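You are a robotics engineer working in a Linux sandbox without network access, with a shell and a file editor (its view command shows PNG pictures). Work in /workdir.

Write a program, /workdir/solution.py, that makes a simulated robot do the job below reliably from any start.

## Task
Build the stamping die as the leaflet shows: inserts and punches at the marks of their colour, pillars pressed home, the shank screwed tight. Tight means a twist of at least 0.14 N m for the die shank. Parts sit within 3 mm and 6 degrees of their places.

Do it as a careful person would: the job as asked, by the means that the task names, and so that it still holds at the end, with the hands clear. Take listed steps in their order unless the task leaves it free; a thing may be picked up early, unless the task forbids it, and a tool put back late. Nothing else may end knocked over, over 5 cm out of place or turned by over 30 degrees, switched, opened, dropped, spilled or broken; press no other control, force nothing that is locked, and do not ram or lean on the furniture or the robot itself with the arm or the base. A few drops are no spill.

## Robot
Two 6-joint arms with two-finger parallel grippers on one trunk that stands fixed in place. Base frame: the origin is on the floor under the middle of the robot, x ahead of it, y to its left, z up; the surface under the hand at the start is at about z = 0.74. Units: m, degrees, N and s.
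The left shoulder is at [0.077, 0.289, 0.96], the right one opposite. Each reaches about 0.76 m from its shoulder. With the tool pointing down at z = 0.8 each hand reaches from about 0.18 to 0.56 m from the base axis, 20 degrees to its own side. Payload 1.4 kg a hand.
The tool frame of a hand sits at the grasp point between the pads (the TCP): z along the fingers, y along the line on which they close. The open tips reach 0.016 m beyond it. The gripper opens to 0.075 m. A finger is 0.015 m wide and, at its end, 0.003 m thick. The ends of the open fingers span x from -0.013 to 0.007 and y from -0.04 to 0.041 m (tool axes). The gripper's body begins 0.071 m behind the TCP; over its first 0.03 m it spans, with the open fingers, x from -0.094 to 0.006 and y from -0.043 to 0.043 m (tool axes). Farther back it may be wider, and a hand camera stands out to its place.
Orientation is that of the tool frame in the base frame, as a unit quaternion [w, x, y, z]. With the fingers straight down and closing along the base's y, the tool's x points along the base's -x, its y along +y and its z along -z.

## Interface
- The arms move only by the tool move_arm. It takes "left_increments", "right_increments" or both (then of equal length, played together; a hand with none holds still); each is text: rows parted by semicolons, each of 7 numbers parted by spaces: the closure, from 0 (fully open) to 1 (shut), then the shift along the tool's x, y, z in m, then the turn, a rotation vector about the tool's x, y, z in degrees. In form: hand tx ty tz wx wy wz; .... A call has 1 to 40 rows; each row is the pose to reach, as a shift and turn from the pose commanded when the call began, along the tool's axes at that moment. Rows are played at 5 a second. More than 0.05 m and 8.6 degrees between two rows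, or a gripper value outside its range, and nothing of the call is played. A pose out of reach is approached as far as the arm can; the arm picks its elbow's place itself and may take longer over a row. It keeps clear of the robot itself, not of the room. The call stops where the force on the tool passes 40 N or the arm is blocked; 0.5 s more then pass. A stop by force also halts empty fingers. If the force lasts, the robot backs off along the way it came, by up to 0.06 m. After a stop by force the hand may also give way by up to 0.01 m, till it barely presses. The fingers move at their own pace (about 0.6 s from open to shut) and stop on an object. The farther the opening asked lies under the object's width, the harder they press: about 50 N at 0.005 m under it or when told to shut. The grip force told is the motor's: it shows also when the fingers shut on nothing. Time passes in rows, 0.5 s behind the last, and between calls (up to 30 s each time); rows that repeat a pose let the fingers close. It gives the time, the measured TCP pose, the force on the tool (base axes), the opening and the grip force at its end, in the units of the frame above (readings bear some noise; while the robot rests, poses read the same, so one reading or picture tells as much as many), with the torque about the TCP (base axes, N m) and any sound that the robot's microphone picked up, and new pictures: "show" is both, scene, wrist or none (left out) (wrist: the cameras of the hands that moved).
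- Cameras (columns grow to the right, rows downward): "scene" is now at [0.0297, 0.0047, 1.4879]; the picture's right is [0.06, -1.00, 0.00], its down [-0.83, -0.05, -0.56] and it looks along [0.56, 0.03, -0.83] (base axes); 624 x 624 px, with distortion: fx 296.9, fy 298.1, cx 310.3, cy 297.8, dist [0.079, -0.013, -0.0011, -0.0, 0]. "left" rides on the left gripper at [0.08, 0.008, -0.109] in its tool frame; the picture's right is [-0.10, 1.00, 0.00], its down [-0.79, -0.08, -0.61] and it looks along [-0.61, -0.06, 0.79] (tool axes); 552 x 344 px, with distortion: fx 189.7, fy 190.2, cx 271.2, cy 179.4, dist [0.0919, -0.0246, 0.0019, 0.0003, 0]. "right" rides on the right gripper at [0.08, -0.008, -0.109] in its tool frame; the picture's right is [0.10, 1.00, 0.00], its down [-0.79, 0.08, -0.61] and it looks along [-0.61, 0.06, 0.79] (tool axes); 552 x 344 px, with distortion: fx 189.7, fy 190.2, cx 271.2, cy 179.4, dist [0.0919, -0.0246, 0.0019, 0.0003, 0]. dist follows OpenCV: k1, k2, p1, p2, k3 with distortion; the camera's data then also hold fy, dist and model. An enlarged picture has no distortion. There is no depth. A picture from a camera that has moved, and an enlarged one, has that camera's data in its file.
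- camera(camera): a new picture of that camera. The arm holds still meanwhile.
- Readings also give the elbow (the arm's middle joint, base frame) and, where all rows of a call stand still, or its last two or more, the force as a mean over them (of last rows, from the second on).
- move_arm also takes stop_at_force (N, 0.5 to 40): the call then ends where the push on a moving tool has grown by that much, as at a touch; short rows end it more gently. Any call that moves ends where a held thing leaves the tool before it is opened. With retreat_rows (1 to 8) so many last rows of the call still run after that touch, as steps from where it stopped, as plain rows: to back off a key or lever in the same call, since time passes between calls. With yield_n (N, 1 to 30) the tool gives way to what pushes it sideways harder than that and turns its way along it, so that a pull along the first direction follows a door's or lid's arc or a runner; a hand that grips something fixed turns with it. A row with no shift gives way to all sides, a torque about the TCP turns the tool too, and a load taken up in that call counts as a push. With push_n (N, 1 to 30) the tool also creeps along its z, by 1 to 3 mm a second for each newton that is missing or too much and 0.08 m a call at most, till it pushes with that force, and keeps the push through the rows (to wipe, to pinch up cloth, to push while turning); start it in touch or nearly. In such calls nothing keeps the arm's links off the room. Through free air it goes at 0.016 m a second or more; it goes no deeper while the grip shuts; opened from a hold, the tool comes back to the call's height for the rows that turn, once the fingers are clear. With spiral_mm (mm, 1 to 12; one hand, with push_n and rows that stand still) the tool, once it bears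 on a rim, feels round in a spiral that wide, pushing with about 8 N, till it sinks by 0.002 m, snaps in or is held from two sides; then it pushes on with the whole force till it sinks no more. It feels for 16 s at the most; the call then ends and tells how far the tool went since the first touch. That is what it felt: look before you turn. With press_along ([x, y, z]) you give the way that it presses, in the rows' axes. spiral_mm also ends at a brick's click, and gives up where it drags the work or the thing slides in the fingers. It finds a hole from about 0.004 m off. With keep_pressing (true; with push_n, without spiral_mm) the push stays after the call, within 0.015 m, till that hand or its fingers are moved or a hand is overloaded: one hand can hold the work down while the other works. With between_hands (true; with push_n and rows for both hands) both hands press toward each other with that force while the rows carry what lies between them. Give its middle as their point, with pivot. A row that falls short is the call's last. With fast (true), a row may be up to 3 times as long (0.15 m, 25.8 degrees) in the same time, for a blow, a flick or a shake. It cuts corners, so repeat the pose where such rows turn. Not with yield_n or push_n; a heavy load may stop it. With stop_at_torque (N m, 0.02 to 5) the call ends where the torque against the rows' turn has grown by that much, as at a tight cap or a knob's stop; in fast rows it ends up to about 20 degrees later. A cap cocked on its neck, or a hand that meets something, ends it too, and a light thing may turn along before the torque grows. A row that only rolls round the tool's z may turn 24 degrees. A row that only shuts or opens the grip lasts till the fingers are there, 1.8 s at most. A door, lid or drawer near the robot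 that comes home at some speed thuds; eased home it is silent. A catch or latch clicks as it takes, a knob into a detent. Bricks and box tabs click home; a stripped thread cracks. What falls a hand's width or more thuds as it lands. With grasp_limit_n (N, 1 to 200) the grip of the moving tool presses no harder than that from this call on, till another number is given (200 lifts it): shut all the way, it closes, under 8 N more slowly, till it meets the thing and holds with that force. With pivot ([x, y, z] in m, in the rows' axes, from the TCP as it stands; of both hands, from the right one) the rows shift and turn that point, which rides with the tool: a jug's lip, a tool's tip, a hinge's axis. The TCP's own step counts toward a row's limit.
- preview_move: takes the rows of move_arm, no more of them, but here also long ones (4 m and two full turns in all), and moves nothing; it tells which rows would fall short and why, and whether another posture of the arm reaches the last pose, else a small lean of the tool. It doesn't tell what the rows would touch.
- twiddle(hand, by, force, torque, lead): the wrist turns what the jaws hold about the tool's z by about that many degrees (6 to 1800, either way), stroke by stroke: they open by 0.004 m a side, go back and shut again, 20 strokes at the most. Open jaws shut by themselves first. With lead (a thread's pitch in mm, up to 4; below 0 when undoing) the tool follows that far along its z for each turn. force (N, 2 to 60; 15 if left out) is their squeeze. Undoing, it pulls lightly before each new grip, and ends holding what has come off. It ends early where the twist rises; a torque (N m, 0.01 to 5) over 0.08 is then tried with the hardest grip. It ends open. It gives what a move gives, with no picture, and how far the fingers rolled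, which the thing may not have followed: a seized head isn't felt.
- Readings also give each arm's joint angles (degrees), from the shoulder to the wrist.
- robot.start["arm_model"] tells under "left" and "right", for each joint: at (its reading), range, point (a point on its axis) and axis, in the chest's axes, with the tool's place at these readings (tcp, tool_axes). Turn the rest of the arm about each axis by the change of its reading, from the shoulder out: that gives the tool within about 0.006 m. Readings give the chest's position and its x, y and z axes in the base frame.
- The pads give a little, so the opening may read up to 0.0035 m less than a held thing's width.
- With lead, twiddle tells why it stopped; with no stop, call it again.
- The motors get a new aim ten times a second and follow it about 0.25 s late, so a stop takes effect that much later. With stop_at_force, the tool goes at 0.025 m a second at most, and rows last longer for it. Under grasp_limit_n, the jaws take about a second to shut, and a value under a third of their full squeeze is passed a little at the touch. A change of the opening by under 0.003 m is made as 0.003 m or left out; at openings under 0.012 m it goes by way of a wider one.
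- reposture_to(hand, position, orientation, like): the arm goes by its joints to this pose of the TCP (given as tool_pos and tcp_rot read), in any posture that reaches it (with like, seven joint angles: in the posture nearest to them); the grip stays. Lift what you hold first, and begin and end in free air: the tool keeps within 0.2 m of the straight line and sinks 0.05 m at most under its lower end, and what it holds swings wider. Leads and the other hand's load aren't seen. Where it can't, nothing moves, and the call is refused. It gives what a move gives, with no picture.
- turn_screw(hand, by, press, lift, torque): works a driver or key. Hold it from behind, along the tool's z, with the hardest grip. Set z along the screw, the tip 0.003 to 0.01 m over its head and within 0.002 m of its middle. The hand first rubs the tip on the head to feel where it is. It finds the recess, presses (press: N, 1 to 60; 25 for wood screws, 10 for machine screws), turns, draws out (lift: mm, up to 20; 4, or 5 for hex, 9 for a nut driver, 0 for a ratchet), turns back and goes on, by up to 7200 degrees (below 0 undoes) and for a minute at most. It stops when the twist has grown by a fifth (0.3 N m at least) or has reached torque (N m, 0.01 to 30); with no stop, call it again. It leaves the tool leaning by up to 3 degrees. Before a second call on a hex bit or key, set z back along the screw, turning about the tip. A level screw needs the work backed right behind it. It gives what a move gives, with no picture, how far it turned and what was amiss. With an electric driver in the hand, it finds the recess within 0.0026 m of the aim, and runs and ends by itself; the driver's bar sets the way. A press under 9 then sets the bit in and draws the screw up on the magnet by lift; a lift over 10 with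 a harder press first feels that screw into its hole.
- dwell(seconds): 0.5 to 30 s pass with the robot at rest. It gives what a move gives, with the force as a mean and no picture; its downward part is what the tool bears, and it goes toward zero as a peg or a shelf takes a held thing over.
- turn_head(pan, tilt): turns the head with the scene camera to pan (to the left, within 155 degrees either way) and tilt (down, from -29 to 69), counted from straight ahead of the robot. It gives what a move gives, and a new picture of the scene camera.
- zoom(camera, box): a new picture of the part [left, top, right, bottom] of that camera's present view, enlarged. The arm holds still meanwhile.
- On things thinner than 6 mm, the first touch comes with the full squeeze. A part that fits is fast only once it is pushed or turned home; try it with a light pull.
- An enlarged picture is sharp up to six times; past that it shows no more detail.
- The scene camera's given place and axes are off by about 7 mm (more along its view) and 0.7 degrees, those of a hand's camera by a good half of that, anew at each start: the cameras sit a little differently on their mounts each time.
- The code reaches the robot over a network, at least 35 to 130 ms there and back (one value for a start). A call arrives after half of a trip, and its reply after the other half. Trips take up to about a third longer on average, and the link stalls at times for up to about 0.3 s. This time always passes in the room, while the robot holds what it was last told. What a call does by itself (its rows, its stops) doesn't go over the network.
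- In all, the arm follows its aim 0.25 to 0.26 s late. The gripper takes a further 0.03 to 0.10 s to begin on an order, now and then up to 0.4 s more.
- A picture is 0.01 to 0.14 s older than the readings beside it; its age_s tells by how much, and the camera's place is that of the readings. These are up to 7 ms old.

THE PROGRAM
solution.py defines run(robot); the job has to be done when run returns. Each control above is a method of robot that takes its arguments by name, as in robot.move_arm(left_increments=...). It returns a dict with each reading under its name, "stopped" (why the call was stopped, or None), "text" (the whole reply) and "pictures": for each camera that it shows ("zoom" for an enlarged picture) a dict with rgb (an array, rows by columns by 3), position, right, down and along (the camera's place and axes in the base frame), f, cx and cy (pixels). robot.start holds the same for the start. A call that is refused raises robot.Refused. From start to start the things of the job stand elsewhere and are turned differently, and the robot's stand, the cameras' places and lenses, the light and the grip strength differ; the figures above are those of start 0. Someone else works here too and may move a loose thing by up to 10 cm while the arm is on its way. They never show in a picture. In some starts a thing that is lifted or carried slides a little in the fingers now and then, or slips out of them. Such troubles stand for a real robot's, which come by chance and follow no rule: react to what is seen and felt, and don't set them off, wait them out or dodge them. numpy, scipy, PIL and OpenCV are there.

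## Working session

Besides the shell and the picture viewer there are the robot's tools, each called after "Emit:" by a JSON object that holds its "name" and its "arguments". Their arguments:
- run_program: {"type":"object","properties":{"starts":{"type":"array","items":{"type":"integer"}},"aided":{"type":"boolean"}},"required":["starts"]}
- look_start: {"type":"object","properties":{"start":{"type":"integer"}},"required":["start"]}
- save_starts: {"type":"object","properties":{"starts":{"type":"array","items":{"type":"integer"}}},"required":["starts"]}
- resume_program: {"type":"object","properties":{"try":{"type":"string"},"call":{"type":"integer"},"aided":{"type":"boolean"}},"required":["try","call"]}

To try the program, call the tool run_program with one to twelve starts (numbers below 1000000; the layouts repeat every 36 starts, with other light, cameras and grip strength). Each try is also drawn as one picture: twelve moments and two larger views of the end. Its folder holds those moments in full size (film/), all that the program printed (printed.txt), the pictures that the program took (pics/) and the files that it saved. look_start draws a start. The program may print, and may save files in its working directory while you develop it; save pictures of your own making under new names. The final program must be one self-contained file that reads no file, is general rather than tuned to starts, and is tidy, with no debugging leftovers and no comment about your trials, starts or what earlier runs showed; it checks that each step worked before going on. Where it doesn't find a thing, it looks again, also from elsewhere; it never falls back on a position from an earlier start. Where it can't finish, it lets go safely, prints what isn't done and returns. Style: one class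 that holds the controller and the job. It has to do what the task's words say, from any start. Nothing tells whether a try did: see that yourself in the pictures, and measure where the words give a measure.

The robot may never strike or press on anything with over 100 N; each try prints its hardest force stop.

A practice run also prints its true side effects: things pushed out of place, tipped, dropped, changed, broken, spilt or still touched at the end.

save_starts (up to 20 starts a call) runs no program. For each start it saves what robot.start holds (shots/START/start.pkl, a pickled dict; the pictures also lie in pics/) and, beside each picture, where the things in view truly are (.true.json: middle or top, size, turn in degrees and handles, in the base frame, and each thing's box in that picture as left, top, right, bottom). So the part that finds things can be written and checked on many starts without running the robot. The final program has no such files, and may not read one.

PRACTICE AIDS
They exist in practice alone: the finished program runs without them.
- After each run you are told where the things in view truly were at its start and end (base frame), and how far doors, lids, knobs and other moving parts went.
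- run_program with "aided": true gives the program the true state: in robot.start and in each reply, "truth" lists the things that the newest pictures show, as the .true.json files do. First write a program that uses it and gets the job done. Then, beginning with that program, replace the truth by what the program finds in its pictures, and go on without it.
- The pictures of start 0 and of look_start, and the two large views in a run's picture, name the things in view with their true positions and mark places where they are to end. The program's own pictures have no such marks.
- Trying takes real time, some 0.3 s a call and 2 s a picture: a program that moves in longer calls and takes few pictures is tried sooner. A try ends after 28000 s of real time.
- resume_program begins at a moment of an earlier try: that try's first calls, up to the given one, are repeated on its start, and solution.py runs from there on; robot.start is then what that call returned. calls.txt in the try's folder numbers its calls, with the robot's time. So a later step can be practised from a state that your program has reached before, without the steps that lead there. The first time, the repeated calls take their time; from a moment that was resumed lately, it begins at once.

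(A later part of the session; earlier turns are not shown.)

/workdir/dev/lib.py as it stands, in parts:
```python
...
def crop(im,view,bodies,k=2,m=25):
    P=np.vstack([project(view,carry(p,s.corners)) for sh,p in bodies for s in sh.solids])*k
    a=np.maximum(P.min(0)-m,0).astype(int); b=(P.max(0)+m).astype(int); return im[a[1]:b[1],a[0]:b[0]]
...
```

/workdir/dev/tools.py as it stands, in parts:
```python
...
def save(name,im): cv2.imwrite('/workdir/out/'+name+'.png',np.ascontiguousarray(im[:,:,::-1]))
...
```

View /workdir/out/m2.png

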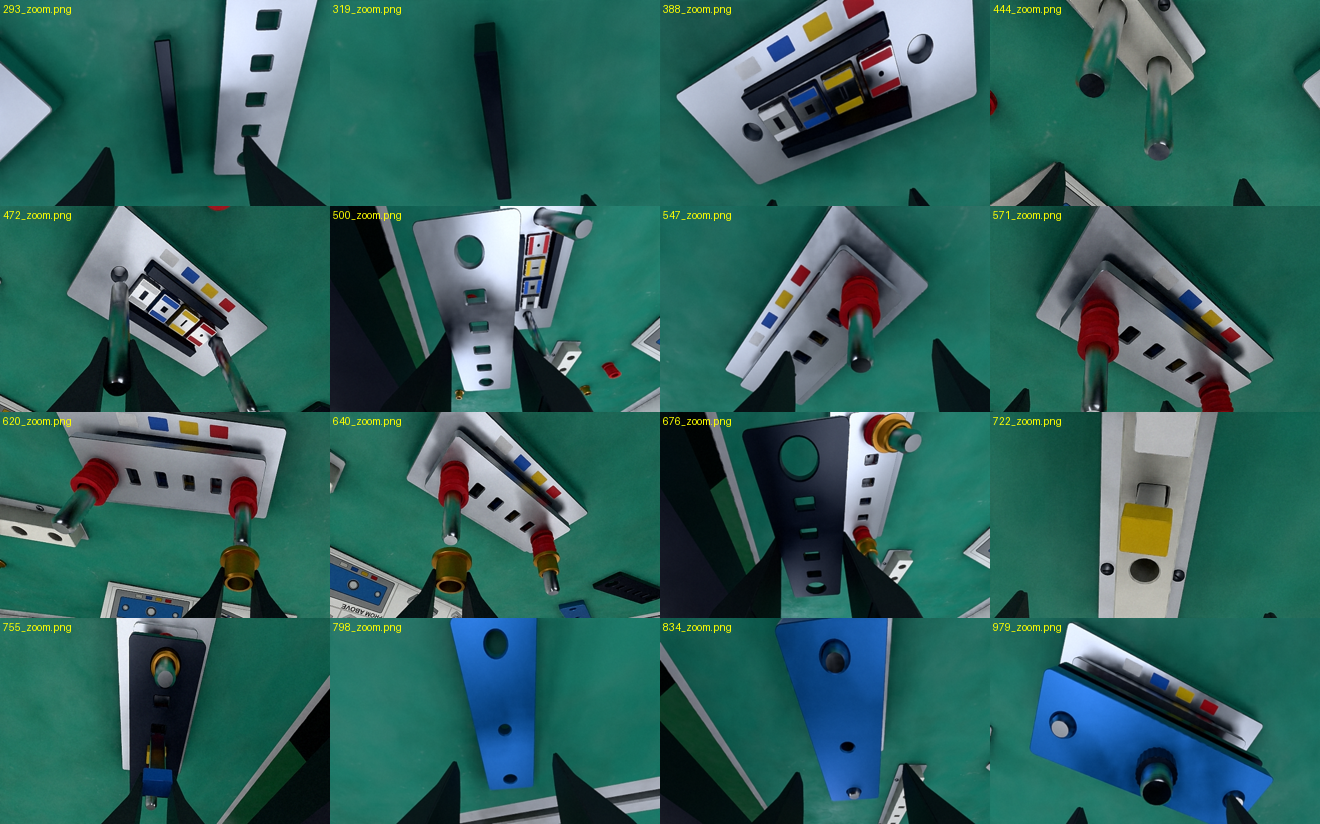

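View /workdir/out/m.png

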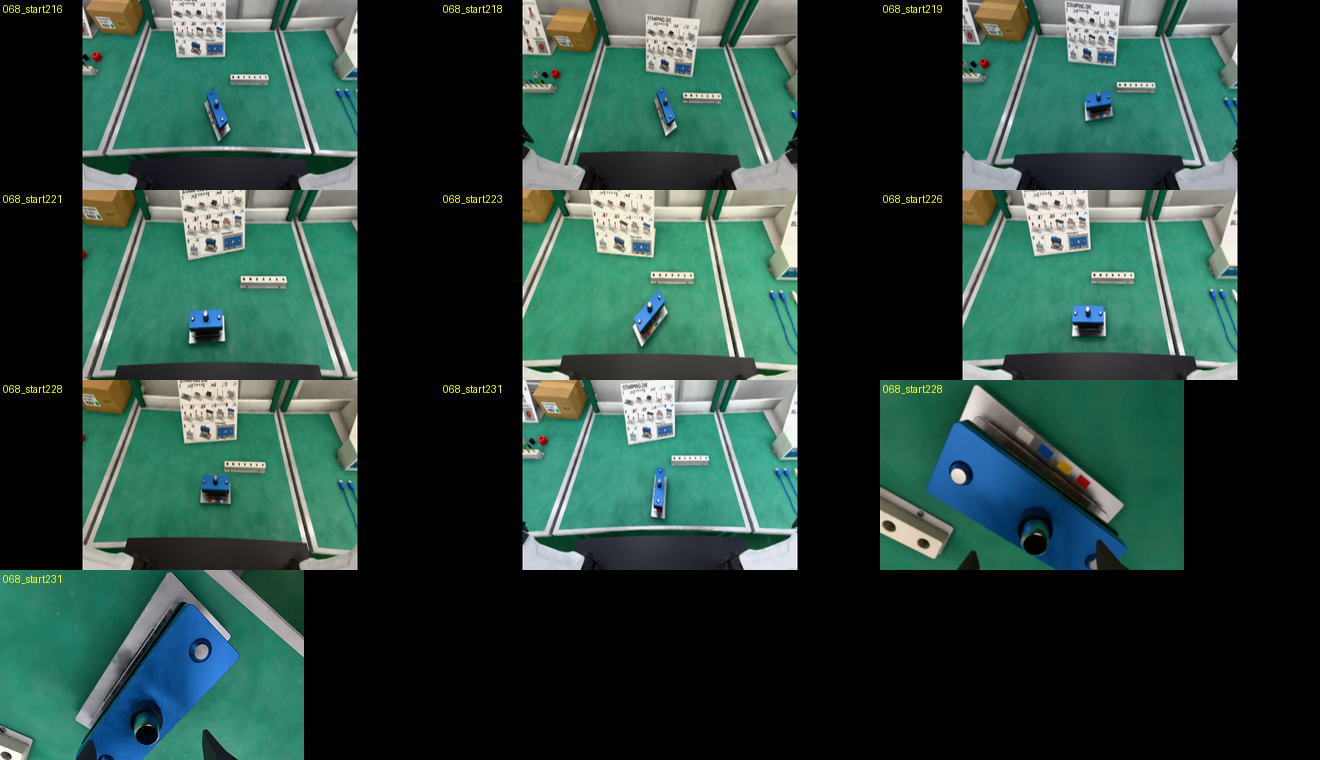

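```bash
cd /workdir && cat > /tmp/m.py <<'EOF'
import glob
from PIL import Image,ImageDraw
d='/workdir/runs/068_start219'
F=sorted(glob.glob(d+'/pics/*_zoom.png'),key=lambda s:int(s.split('/')[-1].split('_')[0]))
F=[f for f in F if Image.open(f).size[0]!=Image.open(f).size[1] and int(f.split('/')[-1].split('_')[0])<798][-2:]
W,H=400,250
M=Image.new('RGB',(W*2,H))
for i,f in enumerate(F):
    im=Image.open(f).convert('RGB').resize((W,H)); ImageDraw.Draw(im).text((3,3),f.split('/')[-1],fill=(255,255,0)); M.paste(im,(W*i,0))
M.save('/workdir/out/m2.png')
EOF
python3 /tmp/m.py
```

```text
(no output)
```

View /workdir/out/m2.png

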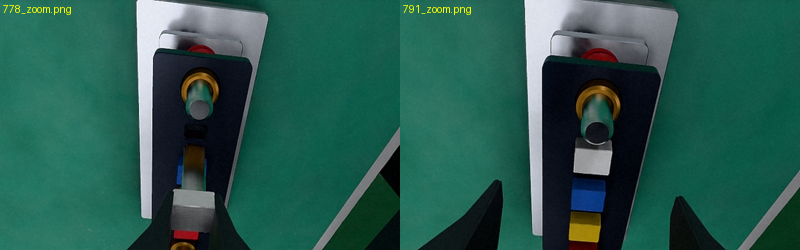

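Emit:
{"name": "run_program", "arguments": {"starts": [225,227,229,233,235,236,238,240]}}

```text
start 225: the program ran to its end; ended at 1274 s after 721 calls; force stops 0; side effects: none; picture: runs/069_start225/film.png
truly, at the start (base frame, m): die shoe middle [0.467, 0.092, 0.752], turned -25.0 degrees; strip guide middle [0.528, 0.246, 0.754], turned 155.0 degrees; die spring middle [0.558, -0.068, 0.756], turned -116.0 degrees; bronze bush middle [0.655, -0.161, 0.751], turned -22.0 degrees; strip guide middle [0.221, 0.194, 0.754], turned 121.0 degrees; die spring middle [0.28, -0.109, 0.756], turned -15.0 degrees; bronze bush middle [0.386, -0.076, 0.751], turned 126.0 degrees; pilot insert middle [0.41, -0.244, 0.752], turned 45.0 degrees; pilot punch middle [0.49, -0.232, 0.778], turned -90.0 degrees; slot insert middle [0.323, 0.031, 0.752], turned 160.0 degrees; slot punch middle [0.49, -0.149, 0.779], turned -90.0 degrees; form insert middle [0.233, -0.151, 0.752], turned -117.0 degrees; form punch middle [0.49, -0.274, 0.778], turned -90.0 degrees; parting insert middle [0.402, -0.186, 0.752], turned 120.0 degrees; parting punch middle [0.49, -0.19, 0.778], turned -90.0 degrees; stripper plate middle [0.235, 0.359, 0.745], turned -83.0 degrees
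truly, at the end (base frame, m): die shoe middle [0.329, 0.022, 0.752], turned -25.0 degrees; strip guide middle [0.338, 0.042, 0.762], turned 155.0 degrees; strip guide middle [0.319, 0.001, 0.762], turned 155.0 degrees; die spring middle [0.268, 0.049, 0.802], turned -1.0 degrees; bronze bush middle [0.269, 0.049, 0.829], turned 166.0 degrees; pilot insert middle [0.293, 0.038, 0.76], turned -24.0 degrees; pilot punch middle [0.293, 0.037, 0.81], turned 155.0 degrees; slot insert middle [0.316, 0.027, 0.76], turned 155.0 degrees; slot punch middle [0.316, 0.027, 0.81], turned 155.0 degrees; form insert middle [0.34, 0.016, 0.76], turned 155.0 degrees; form punch middle [0.34, 0.016, 0.81], turned -25.0 degrees; parting insert middle [0.364, 0.006, 0.76], turned 155.0 degrees; parting punch middle [0.364, 0.005, 0.81], turned 156.0 degrees; stripper plate middle [0.329, 0.021, 0.781], turned -25.0 degrees; punch plate middle [0.328, 0.021, 0.827], turned -25.0 degrees; top plate middle [0.329, 0.021, 0.851], turned -25.0 degrees
Trouble: the yellow insert is not where it was.
The die is built.

start 227: the program ran to its end; ended at 1431 s after 864 calls; force stops 0; side effects: none; picture: runs/069_start227/film.png
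truly, at the start (base frame, m): die shoe middle [0.512, 0.193, 0.752], turned -76.0 degrees; strip guide middle [0.519, 0.515, 0.754], turned 11.0 degrees; die spring middle [0.379, 0.111, 0.756], turned 42.0 degrees; bronze bush middle [0.634, -0.387, 0.751], turned 127.0 degrees; strip guide middle [0.532, 0.328, 0.754], turned -10.0 degrees; die spring middle [0.271, -0.156, 0.756], turned -149.0 degrees; bronze bush middle [0.291, 0.035, 0.751], turned 130.0 degrees; pilot insert middle [0.218, -0.158, 0.752], turned -56.0 degrees; pilot punch middle [0.49, -0.232, 0.778], turned -90.0 degrees; slot insert middle [0.395, -0.037, 0.752], turned 1.0 degrees; slot punch middle [0.49, -0.149, 0.779], turned -90.0 degrees; form insert middle [0.407, -0.274, 0.752], turned 69.0 degrees; form punch middle [0.49, -0.274, 0.778], turned -90.0 degrees; parting insert middle [0.395, -0.179, 0.752], turned 130.0 degrees; parting punch middle [0.49, -0.19, 0.778], turned -90.0 degrees; stripper plate middle [0.217, 0.371, 0.745], turned -95.0 degrees
truly, at the end (base frame, m): die shoe middle [0.346, 0.009, 0.752], turned -77.0 degrees; strip guide middle [0.368, 0.014, 0.762], turned -77.0 degrees; die spring middle [0.332, 0.074, 0.802], turned 46.0 degrees; bronze bush middle [0.361, -0.056, 0.829], turned 178.0 degrees; strip guide middle [0.325, 0.005, 0.762], turned -77.0 degrees; die spring middle [0.361, -0.055, 0.802], turned -145.0 degrees; bronze bush middle [0.332, 0.073, 0.829], turned 147.0 degrees; pilot insert middle [0.338, 0.047, 0.76], turned -77.0 degrees; pilot punch middle [0.338, 0.047, 0.81], turned -77.0 degrees; slot insert middle [0.343, 0.022, 0.76], turned 103.0 degrees; slot punch middle [0.344, 0.021, 0.81], turned -77.0 degrees; form insert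 middle [0.349, -0.004, 0.76], turned 103.0 degrees; form punch middle [0.35, -0.004, 0.81], turned -77.0 degrees; parting insert middle [0.356, -0.029, 0.76], turned -77.0 degrees; parting punch middle [0.356, -0.03, 0.81], turned -77.0 degrees; stripper plate middle [0.346, 0.009, 0.781], turned 103.0 degrees
The die is built.

start 229: the program ran to its end; ended at 1375 s after 774 calls; force stops 0; side effects: none; picture: runs/069_start229/film.png
truly, at the start (base frame, m): die shoe middle [0.246, 0.145, 0.752], turned 79.0 degrees; strip guide middle [0.35, 0.532, 0.754], turned -169.0 degrees; die spring middle [0.49, 0.165, 0.756], turned 51.0 degrees; bronze bush middle [0.552, -0.33, 0.751], turned -15.0 degrees; strip guide middle [0.551, 0.548, 0.754], turned -7.0 degrees; die spring middle [0.27, -0.198, 0.756], turned 118.0 degrees; bronze bush middle [0.411, 0.065, 0.751], turned -147.0 degrees; pilot insert middle [0.281, -0.134, 0.752], turned -40.0 degrees; pilot punch middle [0.49, -0.182, 0.778], turned -90.0 degrees; slot insert middle [0.337, -0.081, 0.752], turned 33.0 degrees; slot punch middle [0.49, -0.099, 0.779], turned -90.0 degrees; form insert middle [0.379, -0.233, 0.752], turned -6.0 degrees; form punch middle [0.49, -0.224, 0.778], turned -90.0 degrees; parting insert middle [0.313, 0.005, 0.752], turned 35.0 degrees; parting punch middle [0.49, -0.14, 0.778], turned -90.0 degrees; stripper plate middle [0.455, 0.288, 0.745], turned -16.0 degrees
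truly, at the end (base frame, m): die shoe middle [0.288, 0.069, 0.752], turned 79.0 degrees; strip guide middle [0.309, 0.064, 0.762], turned 79.0 degrees; die spring middle [0.275, 0.004, 0.802], turned 15.0 degrees; bronze bush middle [0.301, 0.134, 0.829], turned 55.0 degrees; strip guide middle [0.266, 0.073, 0.762], turned -101.0 degrees; die spring middle [0.3, 0.134, 0.802], turned 139.0 degrees; bronze bush middle [0.275, 0.004, 0.829], turned -165.0 degrees; pilot insert middle [0.28, 0.03, 0.76], turned 79.0 degrees; pilot punch middle [0.279, 0.03, 0.81], turned -101.0 degrees; slot insert middle [0.286, 0.056, 0.76], turned 78.0 degrees; slot punch middle [0.285, 0.056, 0.81], turned -101.0 degrees; form insert middle [0.291, 0.082, 0.76], turned 79.0 degrees; form punch middle [0.29, 0.081, 0.81], turned -102.0 degrees; parting insert middle [0.295, 0.107, 0.76], turned 79.0 degrees; parting punch middle [0.295, 0.107, 0.81], turned -101.0 degrees; stripper plate middle [0.288, 0.069, 0.781], turned -101.0 degrees
Trouble: the grey insert is not where it was.
The die is built.

start 233: the program ran to its end; ended at 1710 s after 912 calls; force stops 0; side effects: none; picture: runs/069_start233/film.png
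truly, at the start (base frame, m): die shoe middle [0.515, 0.146, 0.752], turned 15.0 degrees; strip guide middle [0.494, 0.312, 0.754], turned -129.0 degrees; die spring middle [0.365, -0.25, 0.756], turned -107.0 degrees; bronze bush middle [0.723, -0.072, 0.751], turned -72.0 degrees; strip guide middle [0.377, 0.147, 0.754], turned 83.0 degrees; die spring middle [0.276, -0.124, 0.756], turned 117.0 degrees; bronze bush middle [0.712, 0.049, 0.751], turned -124.0 degrees; pilot insert middle [0.404, -0.074, 0.752], turned 107.0 degrees; pilot punch middle [0.54, -0.132, 0.778], turned -90.0 degrees; slot insert middle [0.306, 0.019, 0.752], turned -28.0 degrees; slot punch middle [0.54, -0.049, 0.779], turned -90.0 degrees; form insert middle [0.448, -0.177, 0.752], turned -77.0 degrees; form punch middle [0.54, -0.174, 0.778], turned -90.0 degrees; parting insert middle [0.389, 0.021, 0.752], turned 29.0 degrees; parting punch middle [0.54, -0.09, 0.778], turned -90.0 degrees; stripper plate middle [0.376, 0.397, 0.745], turned -112.0 degrees
truly, at the end (base frame, m): die shoe middle [0.343, 0.015, 0.752], turned 15.0 degrees; strip guide middle [0.338, 0.036, 0.762], turned -165.0 degrees; die spring middle [0.407, 0.031, 0.802], turned -66.0 degrees; strip guide middle [0.349, -0.007, 0.762], turned -165.0 degrees; die spring middle [0.279, -0.001, 0.802], turned 134.0 degrees; bronze bush middle [0.279, -0.002, 0.829], turned -136.0 degrees; pilot insert middle [0.306, 0.005, 0.76], turned 15.0 degrees; slot insert middle [0.33, 0.011, 0.76], turned -165.0 degrees; form insert middle [0.356, 0.018, 0.76], turned -164.0 degrees; form punch middle [0.356, 0.018, 0.81], turned -166.0 degrees; parting insert middle [0.381, 0.024, 0.76], turned 15.0 degrees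; stripper plate middle [0.344, 0.015, 0.781], turned -166.0 degrees; punch plate middle [0.343, 0.014, 0.827], turned -166.0 degrees; top plate middle [0.343, 0.015, 0.851], turned 14.0 degrees; guide pillar middle [0.407, 0.031, 0.806], turned -105.0 degrees; guide pillar middle [0.279, -0.002, 0.806], turned -150.0 degrees
Trouble: stopped in row 5 (right hand): the held thing left the tool; the commanded pose is now the measured one.
Trouble: the yellow insert is not where it was.
Trouble: the yellow insert is not where it was.
Trouble: stopped in row 24 (left hand): the held thing left the tool; the commanded pose is now the measured one.
The die is built.

start 235: the program ran to its end; ended at 1370 s after 793 calls; force stops 0; side effects: none; picture: runs/069_start235/film.png
truly, at the start (base frame, m): die shoe middle [0.58, 0.199, 0.752], turned 95.0 degrees; strip guide middle [0.674, 0.542, 0.754], turned 24.0 degrees; die spring middle [0.397, 0.091, 0.756], turned 162.0 degrees; bronze bush middle [0.333, 0.189, 0.751], turned -2.0 degrees; strip guide middle [0.479, 0.452, 0.754], turned 34.0 degrees; die spring middle [0.352, 0.282, 0.756], turned 163.0 degrees; bronze bush middle [0.324, -0.023, 0.751], turned 15.0 degrees; pilot insert middle [0.384, -0.06, 0.752], turned 126.0 degrees; pilot punch middle [0.54, -0.182, 0.778], turned -90.0 degrees; slot insert middle [0.455, -0.05, 0.752], turned 51.0 degrees; slot punch middle [0.54, -0.099, 0.779], turned -90.0 degrees; form insert middle [0.436, -0.11, 0.752], turned 14.0 degrees; form punch middle [0.54, -0.224, 0.778], turned -90.0 degrees; parting insert middle [0.307, -0.141, 0.752], turned -63.0 degrees; parting punch middle [0.54, -0.14, 0.778], turned -90.0 degrees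; stripper plate middle [0.275, 0.45, 0.745], turned -87.0 degrees
truly, at the end (base frame, m): die shoe middle [0.292, 0.056, 0.752], turned 95.0 degrees; strip guide middle [0.271, 0.054, 0.762], turned -85.0 degrees; die spring middle [0.286, 0.122, 0.802], turned 147.0 degrees; bronze bush middle [0.286, 0.122, 0.829], turned -15.0 degrees; strip guide middle [0.314, 0.059, 0.762], turned -85.0 degrees; die spring middle [0.298, -0.01, 0.802], turned 108.0 degrees; bronze bush middle [0.298, -0.01, 0.829], turned 25.0 degrees; pilot insert middle [0.295, 0.017, 0.76], turned 94.0 degrees; pilot punch middle [0.295, 0.017, 0.81], turned -85.0 degrees; slot insert middle [0.294, 0.043, 0.76], turned 94.0 degrees; form insert middle [0.291, 0.07, 0.76], turned 95.0 degrees; form punch middle [0.29, 0.069, 0.81], turned -85.0 degrees; parting insert middle [0.289, 0.095, 0.76], turned -85.0 degrees; parting punch middle [0.288, 0.095, 0.81], turned -85.0 degrees; stripper plate middle [0.292, 0.056, 0.781], turned 95.0 degrees; punch plate middle [0.291, 0.056, 0.827], turned -85.0 degrees
Trouble: stopped in row 8 (left hand): the held thing left the tool; the commanded pose is now the measured one.
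The die is built.

start 236: the program ran to its end; ended at 1240 s after 719 calls; force stops 0; side effects: none; picture: runs/069_start236/film.png
truly, at the start (base frame, m): die shoe middle [0.416, 0.225, 0.752], turned -91.0 degrees; strip guide middle [0.514, 0.15, 0.754], turned -69.0 degrees; die spring middle [0.295, -0.151, 0.756], turned 13.0 degrees; bronze bush middle [0.355, -0.102, 0.751], turned -167.0 degrees; strip guide middle [0.254, 0.202, 0.754], turned 161.0 degrees; die spring middle [0.329, 0.052, 0.756], turned 1.0 degrees; bronze bush middle [0.36, -0.155, 0.751], turned -23.0 degrees; pilot insert middle [0.555, -0.112, 0.752], turned 21.0 degrees; pilot punch middle [0.49, -0.182, 0.778], turned -90.0 degrees; slot insert middle [0.233, 0.05, 0.752], turned 112.0 degrees; slot punch middle [0.49, -0.099, 0.779], turned -90.0 degrees; form insert middle [0.371, -0.272, 0.752], turned -42.0 degrees; form punch middle [0.49, -0.224, 0.778], turned -90.0 degrees; parting insert middle [0.275, -0.058, 0.752], turned -97.0 degrees; parting punch middle [0.49, -0.14, 0.778], turned -90.0 degrees; stripper plate middle [0.268, 0.416, 0.745], turned -106.0 degrees
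truly, at the end (base frame, m): die shoe middle [0.365, -0.004, 0.752], turned -91.0 degrees; strip guide middle [0.343, -0.003, 0.762], turned -91.0 degrees; die spring middle [0.363, -0.07, 0.802], turned 42.0 degrees; bronze bush middle [0.364, -0.07, 0.829], turned -116.0 degrees; strip guide middle [0.387, -0.005, 0.762], turned 89.0 degrees; die spring middle [0.367, 0.063, 0.802], turned 25.0 degrees; bronze bush middle [0.367, 0.062, 0.829], turned -1.0 degrees; pilot insert middle [0.366, 0.035, 0.76], turned 88.0 degrees; pilot punch middle [0.366, 0.035, 0.81], turned -91.0 degrees; slot insert middle [0.365, 0.009, 0.76], turned 88.0 degrees; slot punch middle [0.365, 0.009, 0.81], turned -91.0 degrees; form insert middle [0.365, -0.017, 0.76], turned 89.0 degrees; form punch middle [0.365, -0.017, 0.81], turned -91.0 degrees; parting insert middle [0.365, -0.043, 0.76], turned -91.0 degrees; parting punch middle [0.364, -0.043, 0.81], turned -91.0 degrees; stripper plate middle [0.365, -0.005, 0.781], turned 89.0 degrees
Trouble: the bush is not where it was.
Trouble: the bush is not where it was.
The die is built.

start 238: the program ran to its end; ended at 1520 s after 822 calls; force stops 0; side effects: none; picture: runs/069_start238/film.png
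truly, at the start (base frame, m): die shoe middle [0.515, 0.057, 0.752], turned -92.0 degrees; strip guide middle [0.239, 0.407, 0.754], turned 53.0 degrees; die spring middle [0.352, -0.035, 0.756], turned -39.0 degrees; bronze bush middle [0.553, -0.087, 0.751], turned -175.0 degrees; strip guide middle [0.605, 0.384, 0.754], turned 60.0 degrees; die spring middle [0.414, -0.433, 0.756], turned 86.0 degrees; bronze bush middle [0.361, -0.201, 0.751], turned -8.0 degrees; pilot insert middle [0.24, -0.139, 0.752], turned -128.0 degrees; pilot punch middle [0.49, -0.282, 0.778], turned -90.0 degrees; slot insert middle [0.238, 0.035, 0.752], turned 64.0 degrees; slot punch middle [0.49, -0.199, 0.779], turned -90.0 degrees; form insert middle [0.355, -0.325, 0.752], turned 28.0 degrees; form punch middle [0.49, -0.324, 0.778], turned -90.0 degrees; parting insert middle [0.226, -0.028, 0.752], turned -169.0 degrees; parting punch middle [0.49, -0.24, 0.778], turned -90.0 degrees; stripper plate middle [0.249, 0.167, 0.745], turned -83.0 degrees
truly, at the end (base frame, m): die shoe middle [0.342, -0.036, 0.752], turned -92.0 degrees; strip guide middle [0.32, -0.035, 0.762], turned -92.0 degrees; die spring middle [0.344, 0.03, 0.802], turned 36.0 degrees; strip guide middle [0.364, -0.037, 0.762], turned -92.0 degrees; die spring middle [0.339, -0.101, 0.802], turned 131.0 degrees; bronze bush middle [0.344, 0.03, 0.829], turned 21.0 degrees; pilot insert middle [0.343, 0.003, 0.76], turned -92.0 degrees; pilot punch middle [0.343, 0.003, 0.81], turned 87.0 degrees; slot insert middle [0.342, -0.023, 0.76], turned 87.0 degrees; slot punch middle [0.343, -0.023, 0.81], turned -92.0 degrees; form insert middle [0.341, -0.049, 0.76], turned 88.0 degrees; form punch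 middle [0.341, -0.049, 0.81], turned 88.0 degrees; parting insert middle [0.34, -0.075, 0.76], turned 88.0 degrees; parting punch middle [0.34, -0.075, 0.81], turned -92.0 degrees; stripper plate middle [0.342, -0.036, 0.781], turned -92.0 degrees; punch plate middle [0.342, -0.036, 0.827], turned 87.0 degrees
Trouble: something new is in the way.
Trouble: stopped in row 4 (right hand): the held thing left the tool; the commanded pose is now the measured one.
Trouble: the grey insert is not where it was.
Trouble: stopped in row 8 (left hand): the held thing left the tool; the commanded pose is now the measured one.
Trouble: the bush is not where it was.
Trouble: stopped in row 10 (left hand): the held thing left the tool; the commanded pose is now the measured one.
Trouble: stopped in row 7 (right hand): the held thing left the tool; the commanded pose is now the measured one.
The die is built.

start 240: the program ran to its end; ended at 1452 s after 817 calls; force stops 0; side effects: none; picture: runs/069_start240/film.png
truly, at the start (base frame, m): die shoe middle [0.353, 0.21, 0.752], turned 90.0 degrees; strip guide middle [0.578, 0.261, 0.754], turned -138.0 degrees; die spring middle [0.308, 0.041, 0.756], turned 17.0 degrees; bronze bush middle [0.559, -0.042, 0.751], turned -103.0 degrees; strip guide middle [0.576, 0.37, 0.754], turned 83.0 degrees; die spring middle [0.55, 0.179, 0.756], turned -142.0 degrees; bronze bush middle [0.239, 0.254, 0.751], turned -24.0 degrees; pilot insert middle [0.334, -0.056, 0.752], turned 18.0 degrees; pilot punch middle [0.49, -0.132, 0.778], turned -90.0 degrees; slot insert middle [0.552, 0.109, 0.752], turned 103.0 degrees; slot punch middle [0.49, -0.049, 0.779], turned -90.0 degrees; form insert middle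 [0.338, -0.105, 0.752], turned -4.0 degrees; form punch middle [0.49, -0.174, 0.778], turned -90.0 degrees; parting insert middle [0.318, -0.004, 0.752], turned -104.0 degrees; parting punch middle [0.49, -0.09, 0.778], turned -90.0 degrees; stripper plate middle [0.238, 0.484, 0.745], turned 84.0 degrees
truly, at the end (base frame, m): die shoe middle [0.303, 0.046, 0.752], turned 90.0 degrees; strip guide middle [0.325, 0.045, 0.762], turned 90.0 degrees; die spring middle [0.303, -0.021, 0.802], turned -5.0 degrees; strip guide middle [0.281, 0.045, 0.762], turned 90.0 degrees; die spring middle [0.303, 0.111, 0.802], turned -170.0 degrees; bronze bush middle [0.303, -0.021, 0.829], turned -150.0 degrees; pilot insert middle [0.303, 0.007, 0.76], turned -90.0 degrees; pilot punch middle [0.303, 0.006, 0.81], turned -90.0 degrees; slot insert middle [0.303, 0.033, 0.76], turned 89.0 degrees; form insert middle [0.303, 0.059, 0.76], turned 90.0 degrees; form punch middle [0.303, 0.058, 0.81], turned -90.0 degrees; parting insert middle [0.303, 0.085, 0.76], turned -90.0 degrees; stripper plate middle [0.303, 0.045, 0.781], turned -90.0 degrees; punch plate middle [0.303, 0.045, 0.827], turned 90.0 degrees; top plate middle [0.303, 0.045, 0.851], turned 90.0 degrees; guide pillar middle [0.303, -0.02, 0.806], turned -74.0 degrees
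Trouble: the grey insert is not where it was.
Trouble: the grey insert is not where it was.
The die is built.
```

```bash
cd /workdir; cat > /tmp/m.py <<'EOF'
import glob,numpy as np
from PIL import Image,ImageDraw
runs=['068_start226','068_start228','068_start231','069_start233','069_start235','069_start240']
W,H=330,206
M=Image.new('RGB',(W*4,H*2+2*150))
for i,r in enumerate(runs):
    F=sorted(glob.glob(f'/workdir/runs/{r}/pics/*_zoom.png'),key=lambda s:int(s.split('/')[-1].split('_')[0]))
    for f in F[::-1]:
        im=Image.open(f).convert('RGB')
        if im.size[0]==im.size[1]: continue
        a=np.asarray(im).astype(float); R,G,B=a.transpose(2,0,1)
        blue=((B>1.3*G)&(B>2*R)&(B>60)).mean(); yel=((R>2.2*B)&(G>1.9*B)&(G>.72*R)&(R>90)).mean(); green=((G>1.5*R)&(G>B)).mean()
        dark=(a.max(2)<70).mean()
        if 0.002<blue<0.04 and yel>0.002 and dark>0.1 and green<.8: break
    im=im.resize((W,H)); ImageDraw.Draw(im).text((3,3),r+' '+f.split('/')[-1],fill=(255,255,0)); M.paste(im,(W*(i%4),H*(i//4)))
for i,d in enumerate(sorted(glob.glob('/workdir/runs/069_start*'))):
    im=Image.open(sorted(glob.glob(d+'/film/11_*'))[0]).convert('RGB'); w,h=im.size
    im=im.crop((int(w*.18),int(h*.33),int(w*.82),int(h*.73))).resize((W,150),Image.LANCZOS); ImageDraw.Draw(im).text((3,3),d.split('/')[-1],fill=(255,255,0)); M.paste(im,(W*(i%4),2*H+150*(i//4)))
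M.save('/workdir/out/m2.png')
EOF
python3 /tmp/m.py
for d in runs/06[5-9]_start*; do cmp -s $d/solution.py solution.py || echo DIFF $d; done
echo slips $(cat runs/06[5-9]_start*/printed.txt | grep -c "left the tool") in $(grep -l "left the tool" runs/06[5-9]_start*/printed.txt | wc -l) tries
cat runs/06[5-9]_start*/printed.txt | sed -E 's/stopped in row.*/SLIP/' | sort | uniq -c | sort -rn; grep -c "" solution.py; grep -n "#" solution.py | grep -v -- "----" | cut -c1-150 | tail -22
```

```text
slips 27 in 14 tries
     34 The die is built.
     27 Trouble: SLIP
      5 Trouble: the yellow insert is not where it was.
      5 Trouble: the grey insert is not where it was.
      4 Trouble: the bush is not where it was.
      2 Trouble: the fingers missed the yellow insert.
      1 Trouble: there is no free way to a pose.
      1 Trouble: the red insert is not where it was.
      1 Trouble: the holder is not where it was.
      1 Trouble: the guide is not at its seat.
      1 Trouble: the fingers do not get down to the top plate.
      1 Trouble: the blue insert is not where it was.
      1 Trouble: something new is in the way.
2340
685:APPROACH = 50.0  # how far above a part the hand stops to look
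686:HOVER = 16.0  # how far over a rim a held part stops for a look, at least
687:DRAW = 50.0  # how far a part is drawn up out of the rack
689:RACK_TILT = range(-10, 46, 5)  # the parts of the rack cannot be brought nearer first
690:RIGHTING = ((50, 0), (-40, 180))  # tilts and skews of grips that leave room for a quarter turn
692:        (2, 1.5), (2, -1.5), (-2, 1.5), (-2, -1.5), (5, 0))  # where a part that lands on a rim feels for its hole
693:PRESS = (18, 23, 28, 33)  # the pushes tried on a pillar
694:RESTING = (3, 3, 3, 0.4, 0.4, 4)  # how far a thing on the table may be from a rough match
701:MIDFIELD = (365, 0, -200)  # the place, from its shoulder, where an arm's readings are truest
702:BENCH = (124, -620), (820, 850)  # the corners of the area that is searched
703:GRID = 5.0  # the cell of a map of the bench
704:TRIES = 12  # how often a step is begun before the job is given up
705:STRIDE = 10.0  # the step in which shoves are planned
706:TRAIL = 105.0  # how far behind the hole a towed plate has its pivot
709:RACKED = {"pillar": 5, **dict.fromkeys(PUNCHES, 5), "shank": 23}  # heights of their lower ends
1144:        if part.traces:  # it may have rolled to the mat's rim
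1152:        if part is self.shoe:  # its ends look much alike
1159:            good.append(fits[0])  # seen from low down, a lying part may have no table behind it
1560:        costs += min(self.failures, 2) * self.random.random(len(stops))  # a new try goes another way
1894:        for height in (RACK_TOP - RACKED[part.kind], RACK_TOP - RACKED[part.kind] - 8):  # a punch has a thin nose
2030:        if arm.held.kind == "guide":  # with one end on the rim it tips, and so goes half the way
2086:        # Each landing on the rim swings a pillar in the fingers, so it is looked at anew for each hop.
```

View /workdir/out/m2.png

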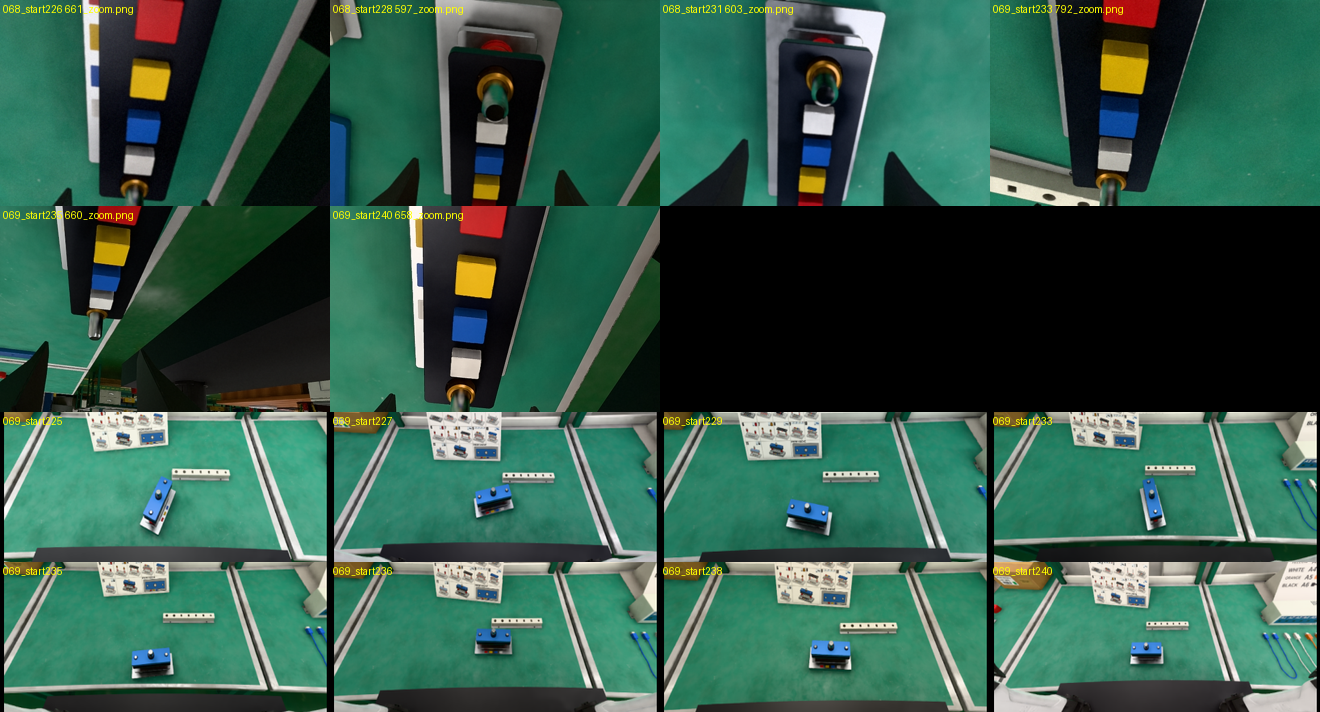

